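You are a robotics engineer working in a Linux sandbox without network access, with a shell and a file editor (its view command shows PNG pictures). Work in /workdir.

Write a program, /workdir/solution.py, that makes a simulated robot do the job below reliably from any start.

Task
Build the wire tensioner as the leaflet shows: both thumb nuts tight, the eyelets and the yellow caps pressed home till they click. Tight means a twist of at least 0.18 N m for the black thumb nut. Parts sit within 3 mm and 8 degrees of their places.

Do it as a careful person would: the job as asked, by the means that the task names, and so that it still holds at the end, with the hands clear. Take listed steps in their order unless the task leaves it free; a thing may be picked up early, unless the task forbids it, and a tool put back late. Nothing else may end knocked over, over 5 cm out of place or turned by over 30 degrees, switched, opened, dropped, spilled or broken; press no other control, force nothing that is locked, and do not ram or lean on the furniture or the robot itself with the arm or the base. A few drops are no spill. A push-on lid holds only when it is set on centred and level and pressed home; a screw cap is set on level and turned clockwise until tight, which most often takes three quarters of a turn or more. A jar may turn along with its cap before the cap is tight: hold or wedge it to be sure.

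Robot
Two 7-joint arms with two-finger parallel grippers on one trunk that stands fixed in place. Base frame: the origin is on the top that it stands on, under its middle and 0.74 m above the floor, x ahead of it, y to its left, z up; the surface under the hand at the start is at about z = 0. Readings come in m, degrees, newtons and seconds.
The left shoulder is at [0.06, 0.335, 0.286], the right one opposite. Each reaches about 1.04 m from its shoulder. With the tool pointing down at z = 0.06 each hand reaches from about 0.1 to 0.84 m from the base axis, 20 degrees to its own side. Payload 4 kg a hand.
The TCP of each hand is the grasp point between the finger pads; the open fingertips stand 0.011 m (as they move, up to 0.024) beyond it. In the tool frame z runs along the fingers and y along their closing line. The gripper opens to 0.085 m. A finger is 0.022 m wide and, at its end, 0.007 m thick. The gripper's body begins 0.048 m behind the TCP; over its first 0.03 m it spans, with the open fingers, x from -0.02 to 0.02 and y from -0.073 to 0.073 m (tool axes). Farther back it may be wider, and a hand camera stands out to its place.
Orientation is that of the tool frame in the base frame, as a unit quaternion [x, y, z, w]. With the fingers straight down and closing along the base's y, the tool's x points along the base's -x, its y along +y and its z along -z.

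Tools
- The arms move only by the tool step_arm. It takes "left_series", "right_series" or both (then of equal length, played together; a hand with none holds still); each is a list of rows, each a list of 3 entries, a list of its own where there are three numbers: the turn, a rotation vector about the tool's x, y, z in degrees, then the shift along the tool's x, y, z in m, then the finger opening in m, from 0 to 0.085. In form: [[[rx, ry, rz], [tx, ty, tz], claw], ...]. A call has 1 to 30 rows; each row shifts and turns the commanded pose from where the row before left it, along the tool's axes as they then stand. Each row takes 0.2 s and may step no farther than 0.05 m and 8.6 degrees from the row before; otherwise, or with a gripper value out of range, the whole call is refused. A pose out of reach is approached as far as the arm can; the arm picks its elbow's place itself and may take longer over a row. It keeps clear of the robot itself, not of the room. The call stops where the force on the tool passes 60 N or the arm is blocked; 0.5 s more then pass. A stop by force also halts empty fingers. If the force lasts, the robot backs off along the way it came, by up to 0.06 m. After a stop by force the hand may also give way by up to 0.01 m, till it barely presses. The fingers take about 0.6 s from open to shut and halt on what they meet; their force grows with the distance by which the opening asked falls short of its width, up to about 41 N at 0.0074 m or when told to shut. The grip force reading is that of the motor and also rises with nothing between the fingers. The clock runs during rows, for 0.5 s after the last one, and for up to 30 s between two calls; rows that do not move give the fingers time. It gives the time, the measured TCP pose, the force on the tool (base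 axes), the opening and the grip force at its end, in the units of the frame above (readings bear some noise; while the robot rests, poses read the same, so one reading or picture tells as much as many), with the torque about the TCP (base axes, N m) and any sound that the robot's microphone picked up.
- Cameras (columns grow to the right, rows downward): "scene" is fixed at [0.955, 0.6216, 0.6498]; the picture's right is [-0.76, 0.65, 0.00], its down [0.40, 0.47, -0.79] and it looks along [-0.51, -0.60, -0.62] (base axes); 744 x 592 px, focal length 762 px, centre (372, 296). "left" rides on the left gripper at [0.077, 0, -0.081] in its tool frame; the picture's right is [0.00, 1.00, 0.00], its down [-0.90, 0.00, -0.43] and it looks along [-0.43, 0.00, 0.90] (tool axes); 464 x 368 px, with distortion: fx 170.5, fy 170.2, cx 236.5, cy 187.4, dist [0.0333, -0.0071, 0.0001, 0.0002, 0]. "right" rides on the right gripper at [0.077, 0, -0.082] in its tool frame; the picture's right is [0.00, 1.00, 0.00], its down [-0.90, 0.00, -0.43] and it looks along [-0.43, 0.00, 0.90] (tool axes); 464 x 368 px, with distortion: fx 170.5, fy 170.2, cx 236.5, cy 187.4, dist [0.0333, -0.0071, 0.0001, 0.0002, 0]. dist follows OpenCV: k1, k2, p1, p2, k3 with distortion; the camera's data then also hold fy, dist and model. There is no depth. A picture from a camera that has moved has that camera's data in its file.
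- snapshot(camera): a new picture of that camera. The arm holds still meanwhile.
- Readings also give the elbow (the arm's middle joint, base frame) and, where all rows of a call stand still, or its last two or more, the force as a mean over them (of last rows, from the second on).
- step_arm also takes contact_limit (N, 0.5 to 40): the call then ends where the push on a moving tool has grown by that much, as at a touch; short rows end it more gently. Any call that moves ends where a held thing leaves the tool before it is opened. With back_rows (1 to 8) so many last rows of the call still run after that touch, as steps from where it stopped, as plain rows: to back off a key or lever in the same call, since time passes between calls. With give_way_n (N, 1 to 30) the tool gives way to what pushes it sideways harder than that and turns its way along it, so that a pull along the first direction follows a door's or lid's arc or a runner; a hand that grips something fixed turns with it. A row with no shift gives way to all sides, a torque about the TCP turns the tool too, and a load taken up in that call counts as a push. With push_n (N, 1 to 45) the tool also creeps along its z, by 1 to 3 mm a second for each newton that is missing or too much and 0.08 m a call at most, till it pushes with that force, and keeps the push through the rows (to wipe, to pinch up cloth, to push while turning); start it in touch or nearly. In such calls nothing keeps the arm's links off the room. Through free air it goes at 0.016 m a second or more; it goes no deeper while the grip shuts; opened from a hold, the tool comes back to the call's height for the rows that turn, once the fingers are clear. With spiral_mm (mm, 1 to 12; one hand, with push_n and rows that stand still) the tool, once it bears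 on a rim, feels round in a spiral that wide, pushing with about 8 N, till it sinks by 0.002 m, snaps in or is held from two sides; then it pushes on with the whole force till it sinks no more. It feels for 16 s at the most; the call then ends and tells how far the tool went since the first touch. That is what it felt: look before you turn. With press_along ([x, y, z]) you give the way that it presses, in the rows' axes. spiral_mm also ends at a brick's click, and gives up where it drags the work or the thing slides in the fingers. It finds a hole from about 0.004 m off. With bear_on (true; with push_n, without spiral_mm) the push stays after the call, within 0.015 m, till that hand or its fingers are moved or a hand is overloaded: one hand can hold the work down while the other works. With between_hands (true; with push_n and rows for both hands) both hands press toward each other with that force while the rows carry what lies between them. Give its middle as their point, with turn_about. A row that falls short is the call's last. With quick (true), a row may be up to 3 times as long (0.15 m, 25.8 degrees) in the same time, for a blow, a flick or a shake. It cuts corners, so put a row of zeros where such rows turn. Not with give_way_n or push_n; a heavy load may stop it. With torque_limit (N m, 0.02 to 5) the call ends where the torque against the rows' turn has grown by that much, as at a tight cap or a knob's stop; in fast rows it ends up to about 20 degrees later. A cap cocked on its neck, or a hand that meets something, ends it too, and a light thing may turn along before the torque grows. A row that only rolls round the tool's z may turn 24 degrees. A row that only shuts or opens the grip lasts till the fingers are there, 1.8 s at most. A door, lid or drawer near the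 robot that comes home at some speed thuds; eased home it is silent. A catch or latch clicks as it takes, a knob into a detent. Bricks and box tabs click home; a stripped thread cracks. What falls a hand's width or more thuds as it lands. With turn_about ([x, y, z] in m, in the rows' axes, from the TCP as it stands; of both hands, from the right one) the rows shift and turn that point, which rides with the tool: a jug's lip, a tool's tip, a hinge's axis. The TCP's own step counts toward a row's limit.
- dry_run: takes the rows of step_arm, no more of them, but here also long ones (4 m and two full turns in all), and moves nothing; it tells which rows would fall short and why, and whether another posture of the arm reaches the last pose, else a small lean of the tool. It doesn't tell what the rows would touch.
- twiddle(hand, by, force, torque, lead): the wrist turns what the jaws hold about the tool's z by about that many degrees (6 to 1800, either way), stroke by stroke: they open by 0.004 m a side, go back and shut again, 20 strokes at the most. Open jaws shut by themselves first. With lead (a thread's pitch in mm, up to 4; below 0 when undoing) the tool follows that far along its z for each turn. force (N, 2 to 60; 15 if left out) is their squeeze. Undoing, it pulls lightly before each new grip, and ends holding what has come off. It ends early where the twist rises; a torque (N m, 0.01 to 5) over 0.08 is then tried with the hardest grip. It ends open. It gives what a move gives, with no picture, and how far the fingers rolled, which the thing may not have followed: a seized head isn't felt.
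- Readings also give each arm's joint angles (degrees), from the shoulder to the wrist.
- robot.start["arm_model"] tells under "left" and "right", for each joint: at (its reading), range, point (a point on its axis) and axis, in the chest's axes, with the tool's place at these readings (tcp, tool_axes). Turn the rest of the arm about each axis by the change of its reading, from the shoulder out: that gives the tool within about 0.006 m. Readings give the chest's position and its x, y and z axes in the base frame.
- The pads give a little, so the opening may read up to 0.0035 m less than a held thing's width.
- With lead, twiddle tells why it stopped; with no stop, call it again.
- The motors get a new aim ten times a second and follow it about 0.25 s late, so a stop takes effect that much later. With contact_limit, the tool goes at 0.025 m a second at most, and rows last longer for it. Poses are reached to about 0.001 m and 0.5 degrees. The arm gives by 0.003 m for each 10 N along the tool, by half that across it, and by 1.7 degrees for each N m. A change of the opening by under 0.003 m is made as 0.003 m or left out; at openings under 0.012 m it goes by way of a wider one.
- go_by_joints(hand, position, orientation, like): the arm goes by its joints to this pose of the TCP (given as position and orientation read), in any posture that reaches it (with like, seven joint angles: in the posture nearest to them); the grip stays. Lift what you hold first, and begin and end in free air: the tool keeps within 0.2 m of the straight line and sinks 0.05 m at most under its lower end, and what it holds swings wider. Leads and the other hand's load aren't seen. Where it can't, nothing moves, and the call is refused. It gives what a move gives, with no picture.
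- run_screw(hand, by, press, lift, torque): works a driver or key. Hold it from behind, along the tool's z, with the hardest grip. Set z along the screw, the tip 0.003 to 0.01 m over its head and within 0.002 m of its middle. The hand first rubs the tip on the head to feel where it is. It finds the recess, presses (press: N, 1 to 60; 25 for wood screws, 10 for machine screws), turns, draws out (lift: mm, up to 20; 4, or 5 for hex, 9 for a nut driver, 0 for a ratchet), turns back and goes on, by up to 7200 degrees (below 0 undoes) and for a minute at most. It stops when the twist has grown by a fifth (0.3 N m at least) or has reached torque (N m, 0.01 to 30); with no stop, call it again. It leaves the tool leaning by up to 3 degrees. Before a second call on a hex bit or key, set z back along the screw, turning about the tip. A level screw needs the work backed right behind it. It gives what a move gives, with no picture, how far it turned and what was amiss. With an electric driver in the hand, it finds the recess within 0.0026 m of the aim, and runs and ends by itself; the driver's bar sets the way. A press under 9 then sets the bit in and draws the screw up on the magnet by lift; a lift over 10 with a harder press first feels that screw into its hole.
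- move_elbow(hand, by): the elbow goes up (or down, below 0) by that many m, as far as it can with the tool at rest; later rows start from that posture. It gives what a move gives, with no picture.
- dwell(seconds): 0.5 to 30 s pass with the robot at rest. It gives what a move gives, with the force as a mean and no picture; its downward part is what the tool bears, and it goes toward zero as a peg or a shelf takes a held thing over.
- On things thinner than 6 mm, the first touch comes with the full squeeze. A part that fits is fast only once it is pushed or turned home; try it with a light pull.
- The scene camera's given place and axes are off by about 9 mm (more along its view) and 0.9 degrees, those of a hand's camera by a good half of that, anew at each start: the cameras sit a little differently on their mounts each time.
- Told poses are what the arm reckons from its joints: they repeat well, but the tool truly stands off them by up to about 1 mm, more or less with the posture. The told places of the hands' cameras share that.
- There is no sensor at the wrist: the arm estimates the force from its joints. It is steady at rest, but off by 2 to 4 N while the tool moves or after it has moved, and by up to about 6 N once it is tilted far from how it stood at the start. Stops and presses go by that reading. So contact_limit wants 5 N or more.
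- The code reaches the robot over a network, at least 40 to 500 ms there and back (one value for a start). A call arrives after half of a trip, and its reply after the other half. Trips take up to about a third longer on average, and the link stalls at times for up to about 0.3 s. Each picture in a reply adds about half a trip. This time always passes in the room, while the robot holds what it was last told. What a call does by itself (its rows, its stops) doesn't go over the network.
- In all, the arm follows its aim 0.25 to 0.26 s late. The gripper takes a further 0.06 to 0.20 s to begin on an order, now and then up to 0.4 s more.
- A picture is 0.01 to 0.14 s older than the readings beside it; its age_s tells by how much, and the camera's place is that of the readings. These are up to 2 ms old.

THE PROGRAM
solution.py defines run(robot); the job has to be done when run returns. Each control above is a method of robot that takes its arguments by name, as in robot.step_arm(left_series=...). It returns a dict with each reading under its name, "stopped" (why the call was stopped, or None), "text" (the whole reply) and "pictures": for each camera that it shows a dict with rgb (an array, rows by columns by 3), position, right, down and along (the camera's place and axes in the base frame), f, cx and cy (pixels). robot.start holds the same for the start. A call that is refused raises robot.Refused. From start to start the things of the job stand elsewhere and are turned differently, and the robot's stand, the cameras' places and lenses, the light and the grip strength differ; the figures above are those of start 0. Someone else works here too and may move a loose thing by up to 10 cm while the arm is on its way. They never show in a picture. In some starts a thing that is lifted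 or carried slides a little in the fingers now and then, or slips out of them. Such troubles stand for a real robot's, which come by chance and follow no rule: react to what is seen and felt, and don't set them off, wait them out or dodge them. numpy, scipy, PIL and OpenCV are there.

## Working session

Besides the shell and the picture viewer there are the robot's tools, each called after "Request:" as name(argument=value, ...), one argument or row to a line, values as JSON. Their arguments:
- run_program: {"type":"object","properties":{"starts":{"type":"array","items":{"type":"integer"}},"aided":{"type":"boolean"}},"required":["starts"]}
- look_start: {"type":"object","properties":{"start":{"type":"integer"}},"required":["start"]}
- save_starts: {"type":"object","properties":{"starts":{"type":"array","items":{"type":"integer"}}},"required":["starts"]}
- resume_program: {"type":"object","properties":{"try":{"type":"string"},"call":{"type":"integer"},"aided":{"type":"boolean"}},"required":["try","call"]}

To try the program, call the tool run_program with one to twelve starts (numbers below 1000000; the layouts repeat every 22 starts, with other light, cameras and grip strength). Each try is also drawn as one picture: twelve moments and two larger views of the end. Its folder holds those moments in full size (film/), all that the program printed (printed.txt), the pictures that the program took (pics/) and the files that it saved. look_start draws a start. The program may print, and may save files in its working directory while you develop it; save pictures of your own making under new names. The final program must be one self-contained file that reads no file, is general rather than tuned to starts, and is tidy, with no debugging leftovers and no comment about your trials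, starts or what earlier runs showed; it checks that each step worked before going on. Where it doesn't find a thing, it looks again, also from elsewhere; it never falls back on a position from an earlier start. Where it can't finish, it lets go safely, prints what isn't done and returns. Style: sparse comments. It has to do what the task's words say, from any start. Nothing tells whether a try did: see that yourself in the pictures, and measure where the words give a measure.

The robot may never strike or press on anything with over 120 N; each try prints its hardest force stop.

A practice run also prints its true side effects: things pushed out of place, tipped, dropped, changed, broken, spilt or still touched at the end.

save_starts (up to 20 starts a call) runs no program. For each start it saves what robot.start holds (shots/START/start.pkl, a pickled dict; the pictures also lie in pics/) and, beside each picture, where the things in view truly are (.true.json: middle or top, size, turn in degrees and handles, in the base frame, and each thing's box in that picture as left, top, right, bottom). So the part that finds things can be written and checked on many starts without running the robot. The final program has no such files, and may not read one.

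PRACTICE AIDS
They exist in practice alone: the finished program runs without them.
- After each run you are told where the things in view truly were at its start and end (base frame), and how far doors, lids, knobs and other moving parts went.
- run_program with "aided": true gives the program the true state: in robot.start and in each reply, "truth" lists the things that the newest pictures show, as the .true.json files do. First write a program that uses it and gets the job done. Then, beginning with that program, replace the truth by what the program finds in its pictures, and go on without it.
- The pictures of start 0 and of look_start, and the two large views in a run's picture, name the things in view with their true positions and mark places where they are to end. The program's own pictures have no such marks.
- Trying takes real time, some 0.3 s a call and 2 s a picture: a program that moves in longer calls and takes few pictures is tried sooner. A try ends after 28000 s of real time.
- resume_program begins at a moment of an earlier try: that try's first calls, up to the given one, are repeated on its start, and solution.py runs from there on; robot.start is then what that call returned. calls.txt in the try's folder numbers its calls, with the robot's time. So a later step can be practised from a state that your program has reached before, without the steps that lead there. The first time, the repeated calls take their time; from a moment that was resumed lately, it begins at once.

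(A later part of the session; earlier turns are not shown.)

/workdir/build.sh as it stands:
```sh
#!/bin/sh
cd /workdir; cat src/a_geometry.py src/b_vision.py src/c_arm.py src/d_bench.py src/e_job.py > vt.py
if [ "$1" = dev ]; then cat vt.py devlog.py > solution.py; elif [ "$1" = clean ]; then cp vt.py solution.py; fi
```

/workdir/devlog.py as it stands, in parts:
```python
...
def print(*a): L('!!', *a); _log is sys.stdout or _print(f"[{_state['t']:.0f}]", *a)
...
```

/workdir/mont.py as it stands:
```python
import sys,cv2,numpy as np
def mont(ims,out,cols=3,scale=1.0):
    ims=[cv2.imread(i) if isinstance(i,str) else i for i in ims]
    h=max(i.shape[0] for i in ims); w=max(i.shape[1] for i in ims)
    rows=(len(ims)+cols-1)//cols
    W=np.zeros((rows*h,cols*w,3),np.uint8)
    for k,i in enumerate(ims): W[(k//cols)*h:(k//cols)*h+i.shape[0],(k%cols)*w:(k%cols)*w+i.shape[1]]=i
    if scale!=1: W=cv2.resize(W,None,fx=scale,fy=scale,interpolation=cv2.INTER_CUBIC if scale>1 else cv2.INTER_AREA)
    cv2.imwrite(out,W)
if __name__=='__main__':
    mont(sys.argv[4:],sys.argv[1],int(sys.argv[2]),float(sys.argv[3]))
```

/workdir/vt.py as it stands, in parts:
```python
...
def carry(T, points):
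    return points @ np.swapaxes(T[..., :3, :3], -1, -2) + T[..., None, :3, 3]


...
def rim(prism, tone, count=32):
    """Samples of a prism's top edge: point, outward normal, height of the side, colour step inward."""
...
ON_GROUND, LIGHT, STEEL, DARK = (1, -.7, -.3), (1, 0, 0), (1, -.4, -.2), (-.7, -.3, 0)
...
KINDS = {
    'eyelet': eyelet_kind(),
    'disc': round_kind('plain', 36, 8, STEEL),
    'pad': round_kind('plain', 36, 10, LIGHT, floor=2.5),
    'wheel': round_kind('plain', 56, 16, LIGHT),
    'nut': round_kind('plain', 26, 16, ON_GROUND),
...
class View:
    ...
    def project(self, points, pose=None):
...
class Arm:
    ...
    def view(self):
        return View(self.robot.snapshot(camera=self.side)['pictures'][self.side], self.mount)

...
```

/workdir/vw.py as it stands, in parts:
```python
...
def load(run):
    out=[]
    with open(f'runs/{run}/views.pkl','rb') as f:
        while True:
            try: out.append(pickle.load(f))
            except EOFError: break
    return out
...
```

```bash
cd /workdir && cat exp3.py; for r in 019 020 021 022; do echo "--- $r"; cut -c1-200 runs/${r}_start2/printed.txt | head -50; done
```

```text
import pickle
def run(robot):
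    S={'r':robot.start}
    def pose(): r=S['r']; return frame_from(r['left_position'],Rotation.from_quat(r['left_orientation']).as_matrix().T)
    def play(poses,claw,**o):
        rows=[[turn(a,b).tolist(),(inv(a)@b)[:3,3].tolist(),claw] for a,b in zip([pose(),*poses],poses)]
        S['r']=r=robot.step_arm(left_series=rows,**o); return r
    claw=0; aim=pose(); print(np.round(aim[:3,3]*1e3,1))
    over=aim.copy(); over[:3,3]=(.3979,-.0899,.0505)
    def raw(poses,**o):
        nonlocal aim
        rows=[[turn(a,b).tolist(),(inv(a)@b)[:3,3].tolist(),claw] for a,b in zip([aim,*poses],poses)]
        S['r']=robot.step_arm(left_series=rows,**o); aim=poses[-1]
    for dx,dy in ((.0,.0),(-1.,.6),(0.,1.),(-1.5,-.5)):
        o=over.copy(); o[:2,3]+=(dx*MM,dy*MM); top=aim.copy(); top[2,3]=over[2,3]+.002
        raw([top,top,o]); a=(pose()[:3,3]-over[:3,3])*1e3; out=[f"{a[0]:.1f},{a[1]:.1f}"]
        for d in (4,6,8,10,12):
            raw([raised(o,-d*MM)]); p=(pose()[:3,3]-over[:3,3])*1e3; F=S['r']['left_ft_force']
            out.append(f"[{d}] {p[0]:.1f},{p[1]:.1f}:{p[2]:.1f} F{F[0]:.0f},{F[1]:.0f},{F[2]:.0f}"+('!' if S['r']['stopped'] else '')+('snap' if 'snap' in S['r']['text'] else ''))
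        s=robot.snapshot(camera='left'); print(' '.join(out),[(t['centre'],t['yaw'],t['tilt']) for t in s['truth'] if 'eyelet' in t['name'] and t['centre'][0]<.5])
    top=aim.copy(); top[2,3]=over[2,3]+.002; raw([top]); raw([aim@frame(y=.006)]); raw(line(aim,raised(aim,-.012),.003),contact_limit=6); print(S['r']['stopped'], S['r']['text'][-300:])
--- 019
centred [ 478.4 -178.8   24.6] op 0.0492 g 0.0 F [1.6, 2.2, 0.7]  [([0.478, -0.179, 0.005], [0.036, 0.036, 0.01], 0)] [[0.474, -0.091, 0.018]] []
shut [ 478.1 -179.5   25.7] op 0.0264 g 23.7 F [0.6, 2.0, 0.6]  [([0.478, -0.179, 0.005], [0.036, 0.036, 0.01], 0)] [[0.474, -0.091, 0.018]] []
over [473.8 -90.5  86.3] op 0.0264 g 23.6 F [-0.5, 0.6, -0.2]  [([0.474, -0.09, 0.066], [0.036, 0.036, 0.01], 0)] [[0.474, -0.091, 0.018]] []
full -0.5,0.3:-3.4/6 op26.4 g23.0
 press 8 -0.5,0.3:-3.5/9 op26.4 g23.8
 press 10 -0.4,0.3:-3.4/13 op26.4 g23.2
 press 12 -0.4,0.4:-3.4/17 op26.4 g23.2
back -0.3,0.4:-3.5/8 op26.4 g23.5
up [473.4 -89.7  86. ] op 0.0264 g 23.0 F [-0.8, 2.4, -0.1]  [([0.474, -0.089, 0.065], [0.036, 0.036, 0.01], 0)] [[0.474, -0.091, 0.018]] []
0.02 -0.4,0.3:-3.5/1 op26.4 g23.7
   deeper -0.3,0.3:-3.5/10 op26.4 g23.3
0.024 -0.2,0.3:-3.6/0 op28.1 g13.2
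   deeper 0.0,0.4:-3.8/10 op28.1 g13.1
0.027 0.0,0.3:-3.7/0 op27.2 g0.1
   deeper -1.0,0.9:-8.8/0 op27.2 g0.0
0.03 -0.7,0.3:-5.8/-0 op30.0 g0.1
   deeper -0.8,0.3:-9.3/-1 op30.0 g0.2
end [473.4 -90.2  80.2] op 0.03 g 0.1 F [-0.3, 1.5, -1.9]  [([0.474, -0.09, 0.027], [0.036, 0.036, 0.01], 0)] [[0.474, -0.091, 0.018]] []
down [473.2 -90.3  54.9] op 0.0304 g 0.0 F [-1.7, 0.1, 0.2] stopped in row 11 (right hand): the force on the tool change [([0.474, -0.091, 0.027], [0.036, 0.036, 0.01], 0)] [[0.474, -0.09, 0.018]] []
--- 020
centred [ 478.5 -179.5   25.1] op 0.0492 g 0.1 F [-1.1, 1.2, -0.4]  [([0.478, -0.179, 0.005], [0.036, 0.036, 0.01], 0)] [[0.474, -0.091, 0.018]] []
shut [ 478.4 -179.2   25.7] op 0.0264 g 23.5 F [-1.4, 1.9, 2.0]  [([0.479, -0.179, 0.005], [0.036, 0.036, 0.01], 0)] [[0.474, -0.091, 0.018]] []
over [475.  -90.2  85.8] op 0.0264 g 23.6 F [0.2, 1.3, 0.3]  [([0.475, -0.09, 0.065], [0.036, 0.036, 0.01], 0)] [[0.474, -0.091, 0.018]] []
seated [474.6 -89.9  83.1] op 0.0264 g 23.7 F [-2.3, -0.5, 5.7]  [([0.475, -0.09, 0.062], [0.036, 0.036, 0.01], 0)] [[0.474, -0.091, 0.018]] []
eased [474.5 -90.   83. ] op 0.0335 g 0.1 F [-1.1, 0.5, 0.0]  [([0.473, -0.091, 0.027], [0.036, 0.036, 0.01], 0)] [[0.474, -0.091, 0.018]] []
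down [474.2 -90.3  67.7] op 0.0332 g 0.1 F [-1.1, 1.9, 0.8]  [([0.473, -0.091, 0.027], [0.036, 0.036, 0.01], 0)] [[0.474, -0.091, 0.018]] []
free [474.7 -90.3 128.6] op 0.0492 g 0.0 F [-0.3, 0.5, -1.2]  [([0.473, -0.091, 0.027], [0.036, 0.036, 0.01], 0)] [[0.474, -0.091, 0.018]] []
centred [ 333.8 -106.8   25.5] op 0.0496 g 0.0 F [0.4, 0.9, -0.7]  [([0.333, -0.107, 0.005], [0.036, 0.036, 0.01], 0)] [[0.474, -0.091, 0.018]] []
shut [ 333.7 -106.6   25.9] op 0.0264 g 26.1 F [0.9, 1.9, 1.2]  [([0.333, -0.107, 0.005], [0.036, 0.036, 0.01], 0)] [[0.474, -0.091, 0.018]] []
over [472.7 -89.3  86.7] op 0.0264 g 25.0 F [0.1, 1.2, -1.4]  [([0.473, -0.089, 0.066], [0.036, 0.036, 0.01], 0), ([0.473, -0.091, 0.027], [0.036, 0.036, 0.01], 0)] [[0.474, -0.091, 0.018]] []
seated [473.7 -90.3  83. ] op 0.026 g 25.1 F [1.8, 0.1, 7.2]  [([0.473, -0.09, 0.062], [0.036, 0.036, 0.01], 0), ([0.473, -0.091, 0.027], [0.036, 0.036, 0.01], 0)] [[0.474, -0.091, 0.018]] []
eased [473.4 -90.3  82.9] op 0.0332 g 0.1 F [-0.3, 1.5, 1.5]  [([0.473, -0.09, 0.037], [0.036, 0.036, 0.01], 0), ([0.474, -0.091, 0.027], [0.036, 0.036, 0.01], 0)] [[0.474, -0.091, 0.018]] []
down [472.7 -90.1  69.2] op 0.0332 g 0.1 F [-0.8, 2.3, 0.0]  [([0.473, -0.09, 0.037], [0.036, 0.036, 0.01], 0), ([0.474, -0.091, 0.027], [0.036, 0.036, 0.01], 0)] [[0.474, -0.091, 0.018]] []
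free [472.9 -89.4 129.1] op 0.0492 g 0.0 F [-0.3, 1.7, -1.3]  [([0.473, -0.09, 0.037], [0.036, 0.036, 0.01], 0), ([0.474, -0.091, 0.027], [0.036, 0.036, 0.01], 0)] [[0.474, -0.091, 0.018]] []
--- 021
[399.5 -91.1  52.3]
0.6,0.2 -> 0.6,-0.8:-4.5 [-1.6, 0.3, 7.0]
0.9,0.2 -> 0.8,-0.7:-4.5 [-2.8, -0.5, 3.7]
0.8,-0.2 -> 0.4,-0.6:-4.5 [-1.8, -1.1, 6.0]
1.5,0.3 -> 2.1,-0.4:-2.8 [-3.4, 0.9, 8.3]
-0.3,-0.1 -> 0.0,-1.0:-4.3 [-1.1, -0.2, 5.6]
2.0,-0.2 -> 2.9,-0.3:-2.7 [-3.9, 1.4, 7.6]
-0.3,0.1 -> -0.2,-0.6:-4.3 [-1.3, 0.3, 4.8]
3.6,-0.5 -> 3.4,-0.7:-2.4 [-4.0, 1.7, 8.6]
-0.6,-0.3 -> -0.1,-0.7:-4.6 [-0.5, -1.7, 6.3]
3.9,-0.4 -> 4.0,-0.3:-2.6 [-3.2, 1.6, 8.3]
-0.9,0.0 -> -0.6,-0.7:-4.5 [1.5, -1.2, 3.2]
1.9,-0.2 -> 1.2,-1.1:-3.2 [-1.8, 0.0, 6.8]
1.9,-0.2 -> 1.4,-1.0:-4.0 [-1.1, -0.7, 3.8]
1.5,-0.5 -> 1.4,-1.0:-4.1 [-1.3, -0.3, 3.2]
1.8,0.5 -> 1.3,0.4:-4.0 [-2.0, -0.8, 4.3]
1.7,-1.4 -> 1.3,-1.7:-3.3 [-2.0, 0.8, 4.6]
2.3,1.3 -> 1.6,0.7:-3.9 [0.6, -0.8, 3.2]
2.1,-1.8 -> 2.2,-2.0:-3.0 [-1.6, 1.1, 7.9]
2.1,2.3 -> 1.4,0.9:-3.4 [-2.3, -1.0, 4.6]
2.4,-2.5 -> 2.4,-2.2:-2.8 [-1.3, 1.6, 6.9]
2.4,2.7 -> 2.7,2.4:-2.3 [-3.9, 1.1, 7.3]
2.3,-3.0 -> 2.5,-3.4:-4.4 [-2.0, 0.2, 3.7]
time: 180.4
left_position: [0.4003, -0.0937, 0.0463]
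left_orientation: [0.005, 0.924, -0.003, 0.383]
left_ft_force: [-0.7, 0.3, 1.3]
left_wrist_torque: [0.0, 0.02, -0.05]
left_opening: 0.022
left_grasp_force: 25.9
left_joint angles: [64.5, 51.1, -13.7, 108.0, 89.1, 52.6, 30.4]
left_elbow: [0.2051, 0.037, 0.5511]
right_position: [0.2691, -0.5877, 0.2485]
right_orientation: [0.906, -0.423, -0.001, -0.003]
right_ft_force: [-0.1, 0.4, -0.8]
right_wrist_torque: [-0.14, -0.03, -0.01]
right_opening: 0.
--- 022
[399.5 -91.1  52.3]
0.9,0.2 [4] 0.9,0.0:-3.0 F0,-2,3 [6] 1.0,-0.3:-4.7 F-1,0,4 [8] 0.9,-0.2:-5.0 F0,-1,6 [10] 1.0,-0.5:-6.2 F-2,-0,8 [12] 1.0,-0.5:-7.0 F-1,1,11 [([0.418, -0.09, 0.027], 179.0, 1)]
-0.6,0.0 [4] 0.1,-0.3:-3.3 F0,-0,3 [6] 0.0,0.2:-4.3 F1,-1,5 [8] 0.1,0.1:-4.8 F1,-1,7 [10] -0.1,0.0:-6.1 F-0,-1,9 [12] -0.1,-0.1:-6.6 F-0,-1,10 [([0.417, -0.09, 0.028], 180.0, 2)]
0.3,0.4 [4] -0.1,0.5:-3.1 F-2,-3,4 [6] -0.2,0.6:-4.1 F-2,-2,5 [8] -0.1,0.6:-4.9 F-2,-1,6 [10] -0.2,0.3:-5.7 F-3,-1,8 [12] -0.3,0.3:-6.4 F-4,-2,10 [([0.417, -0.089, 0.028], 179.0, 2)]
-0.5,-0.7 [4] -0.4,-0.6:-2.9 F1,-0,2 [6] -0.2,-0.2:-3.5 F1,0,5 [8] -0.3,-0.2:-3.8 F-1,3,10 [10] -0.5,0.1:-4.3 F-2,4,13 [12] -0.4,0.4:-7.0 F-3,3,12 [([0.417, -0.089, 0.028], 180.0, 2)]
stopped in row 4 (left hand): the force on the tool changed by as much as was asked; the commanded pose now lies on the row's line, as far along as the tool got  the tool's z of: [140.0, -200.0]
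chest position: [0.0001, -0.0001, 0.2858]
chest axes: [[1.0, 0.0, 0.0], [0.0, 1.0, 0.0], [0.0, 0.0, 1.0]]
stopped in row 4 (left hand): the force on the tool changed by as much as was asked; the commanded pose now lies on the row's line, as far along as the tool got
```

View /workdir/start0/pics/000_scene.png

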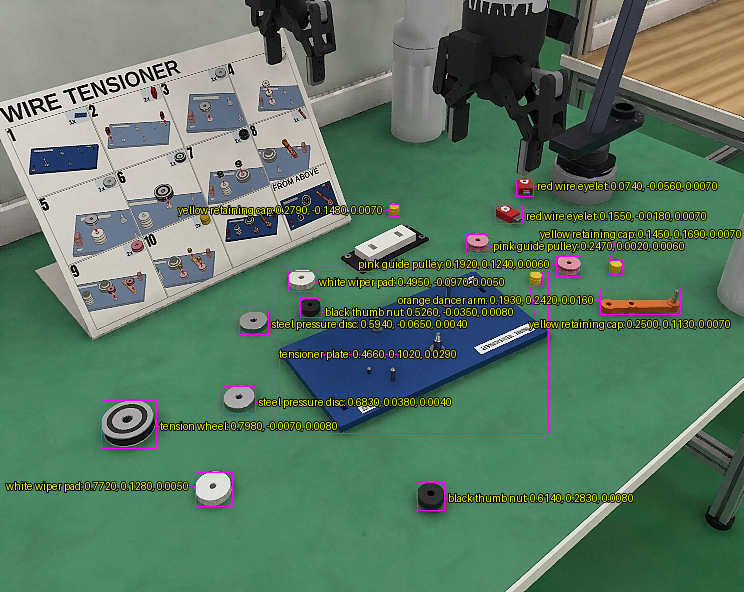

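```bash
cd /workdir && ./build.sh && cat > t_slip.py <<'E'
import sys,vw,vt,numpy as np,cv2
from vt import *
from mont import mont
ims=[]
for run in sys.argv[1:]:
    D=vw.load(run); A=None
    for d in D:
        if not d['load']: continue
        v=vw.view(d); ground=v.green|v.blue
        if 'take' in d['where']:
            kind=KINDS[d['load'][0]]; P=d['pose']@d['load'][1]
            reg=np.zeros(ground.shape,np.uint8)
            for p in kind.prisms[:1]:
                e=rim(p,LIGHT); pts=np.vstack([e[:,:3],e[:,:3]-np.outer(e[:,6],(0,0,1))])
                px=v.project(carry(P,pts)); px=px[px[:,0]>-9e3]
                cv2.fillConvexPoly(reg,cv2.convexHull(px.round().astype(np.int32)),1)
            A=(reg,ground,d); continue
        if A is None or not ('insert' in d['where'] or 'set_aside' in d['where']): continue
        out=[]
        for k in (3,5,7):
            m=(cv2.erode((~A[1]).astype(np.uint8),np.ones((k,1),np.uint8))&A[0])>0
            out.append(int((m&ground).sum()))
        print(run,d['n'],d['load'][0],'ins' if 'insert' in d['where'] else 'aside',int(A[0].sum()),out)
        if out[1]>10 and len(ims)<16:
            a=vw.bgr(A[2]); b=vw.bgr(d); m=(cv2.erode((~A[1]).astype(np.uint8),np.ones((5,1),np.uint8))&A[0])>0; b[m&ground]=(255,0,255)
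            ims+=[cv2.resize(x[170:340,150:320],None,fx=1.6,fy=1.6) for x in (a,b)]
if ims: cv2.imwrite('v/a.png',np.vstack([np.hstack((ims+[0*ims[0]]*4)[i:i+4]) for i in range(0,len(ims),4)]))
E
python t_slip.py 014_start0 014_start2 014_start3 | awk '{printf "%s | ", $0; if (NR%3==0) print ""}' | sed 's/014_start//g'
```

```text
0 35 eyelet aside 1488 [0, 0, 0] | 0 51 eyelet ins 1559 [5, 0, 0] | 0 75 eyelet aside 1356 [4, 3, 2] | 
0 91 eyelet ins 1002 [26, 3, 2] | 0 106 eyelet aside 1002 [6, 5, 4] | 0 120 eyelet ins 909 [26, 5, 1] | 
0 135 eyelet aside 909 [0, 0, 0] | 0 149 eyelet ins 909 [26, 1, 1] | 0 163 eyelet aside 909 [0, 0, 0] | 
0 177 eyelet ins 921 [26, 2, 0] | 0 192 eyelet aside 921 [0, 0, 0] | 0 207 eyelet ins 907 [23, 5, 0] | 
0 221 eyelet aside 907 [0, 0, 0] | 0 235 eyelet ins 930 [25, 2, 1] | 0 250 eyelet aside 930 [0, 0, 0] | 
0 264 eyelet ins 908 [27, 2, 1] | 0 278 eyelet aside 908 [0, 0, 0] | 0 292 eyelet ins 904 [25, 0, 0] | 
0 307 eyelet aside 904 [0, 0, 0] | 0 322 eyelet ins 932 [25, 2, 1] | 0 336 eyelet aside 932 [0, 0, 0] | 
0 350 eyelet ins 901 [27, 7, 1] | 0 365 eyelet aside 901 [0, 0, 0] | 0 379 eyelet ins 922 [30, 5, 4] | 
0 395 eyelet aside 922 [0, 0, 0] | 0 409 eyelet ins 911 [18, 1, 0] | 0 425 eyelet aside 911 [0, 0, 0] | 
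0 439 eyelet ins 908 [25, 1, 0] | 0 454 eyelet aside 908 [0, 0, 0] | 0 468 eyelet ins 908 [25, 1, 0] | 
0 483 eyelet aside 908 [0, 0, 0] | 0 497 eyelet ins 911 [25, 0, 0] | 0 512 eyelet aside 911 [0, 0, 0] | 
0 526 eyelet ins 903 [25, 1, 0] | 0 541 eyelet aside 903 [0, 0, 0] | 2 35 eyelet aside 1579 [13, 9, 2] | 
2 52 eyelet aside 1560 [18, 18, 18] | 2 70 eyelet ins 1289 [7, 6, 6] | 2 106 eyelet aside 1365 [0, 0, 0] | 
2 121 eyelet ins 1049 [21, 0, 0] | 2 125 eyelet aside 1049 [0, 0, 0] | 2 143 eyelet ins 1605 [55, 49, 49] | 
2 189 disc ins 2038 [44, 44, 44] | 2 191 disc aside 2038 [57, 53, 53] | 2 205 disc ins 2035 [49, 46, 46] | 
2 207 disc aside 2035 [55, 51, 50] | 2 221 disc ins 2080 [50, 48, 48] | 2 236 pad ins 2119 [4, 0, 0] | 
2 246 pad aside 2119 [3, 0, 0] | 2 260 pad ins 2133 [6, 3, 1] | 2 270 pad aside 2133 [7, 2, 1] | 
2 284 pad ins 2113 [4, 2, 1] | 2 294 pad aside 2113 [5, 1, 0] | 2 308 pad ins 2116 [5, 3, 1] | 
2 318 pad aside 2116 [2, 1, 0] | 2 332 pad ins 2155 [4, 2, 0] | 2 342 pad aside 2155 [101, 62, 27] | 
2 356 pad ins 2111 [4, 3, 2] | 2 366 pad aside 2111 [5, 3, 2] | 2 380 pad ins 2109 [4, 2, 1] | 
2 390 pad aside 2109 [4, 2, 1] | 2 404 pad ins 2104 [2, 0, 0] | 2 414 pad aside 2104 [2, 1, 0] | 
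2 428 pad ins 2123 [3, 1, 0] | 2 438 pad aside 2123 [2, 0, 0] | 2 452 pad ins 2148 [3, 3, 1] | 
2 462 pad aside 2148 [3, 3, 2] | 2 476 pad ins 2123 [4, 2, 1] | 2 478 pad aside 2123 [4, 2, 1] | 
2 492 pad ins 2104 [4, 2, 1] | 2 502 pad aside 2104 [4, 2, 1] | 2 516 pad ins 2118 [5, 4, 2] | 
2 526 pad aside 2118 [2, 1, 0] | 2 540 pad ins 2108 [3, 1, 0] | 2 550 pad aside 2108 [1, 0, 0] | 
2 564 pad ins 2105 [4, 2, 0] | 2 574 pad aside 2105 [2, 0, 0] | 2 588 pad ins 2131 [4, 3, 2] | 
2 598 pad aside 2131 [2, 2, 1] | 3 34 eyelet aside 1368 [0, 0, 0] | 3 49 eyelet ins 899 [23, 14, 11] | 
3 91 eyelet ins 1110 [18, 1, 0] | 3 118 disc ins 1790 [28, 23, 22] | 3 140 pad ins 1849 [19, 5, 2] | 
3 142 pad aside 1849 [5, 0, 0] | 3 156 pad ins 1847 [13, 4, 2] | 3 166 pad aside 1847 [11, 2, 1] | 
3 180 pad ins 1847 [11, 1, 1] | 3 182 pad aside 1847 [8, 1, 1] | 3 196 pad ins 1866 [8, 2, 1] | 
3 206 pad aside 1866 [8, 2, 1] | 3 220 pad ins 1829 [14, 4, 1] | 3 222 pad aside 1829 [6, 0, 0] | 
3 236 pad ins 1876 [9, 1, 0] | 3 246 pad aside 1876 [10, 2, 1] | 3 260 pad ins 1869 [11, 2, 0] | 
3 270 pad aside 1869 [7, 0, 0] | 3 284 pad ins 1843 [10, 3, 1] | 3 294 pad aside 1843 [59, 24, 1] | 
3 305 pad ins 1873 [14, 4, 3] | 3 315 pad aside 1873 [5, 1, 0] | 
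```

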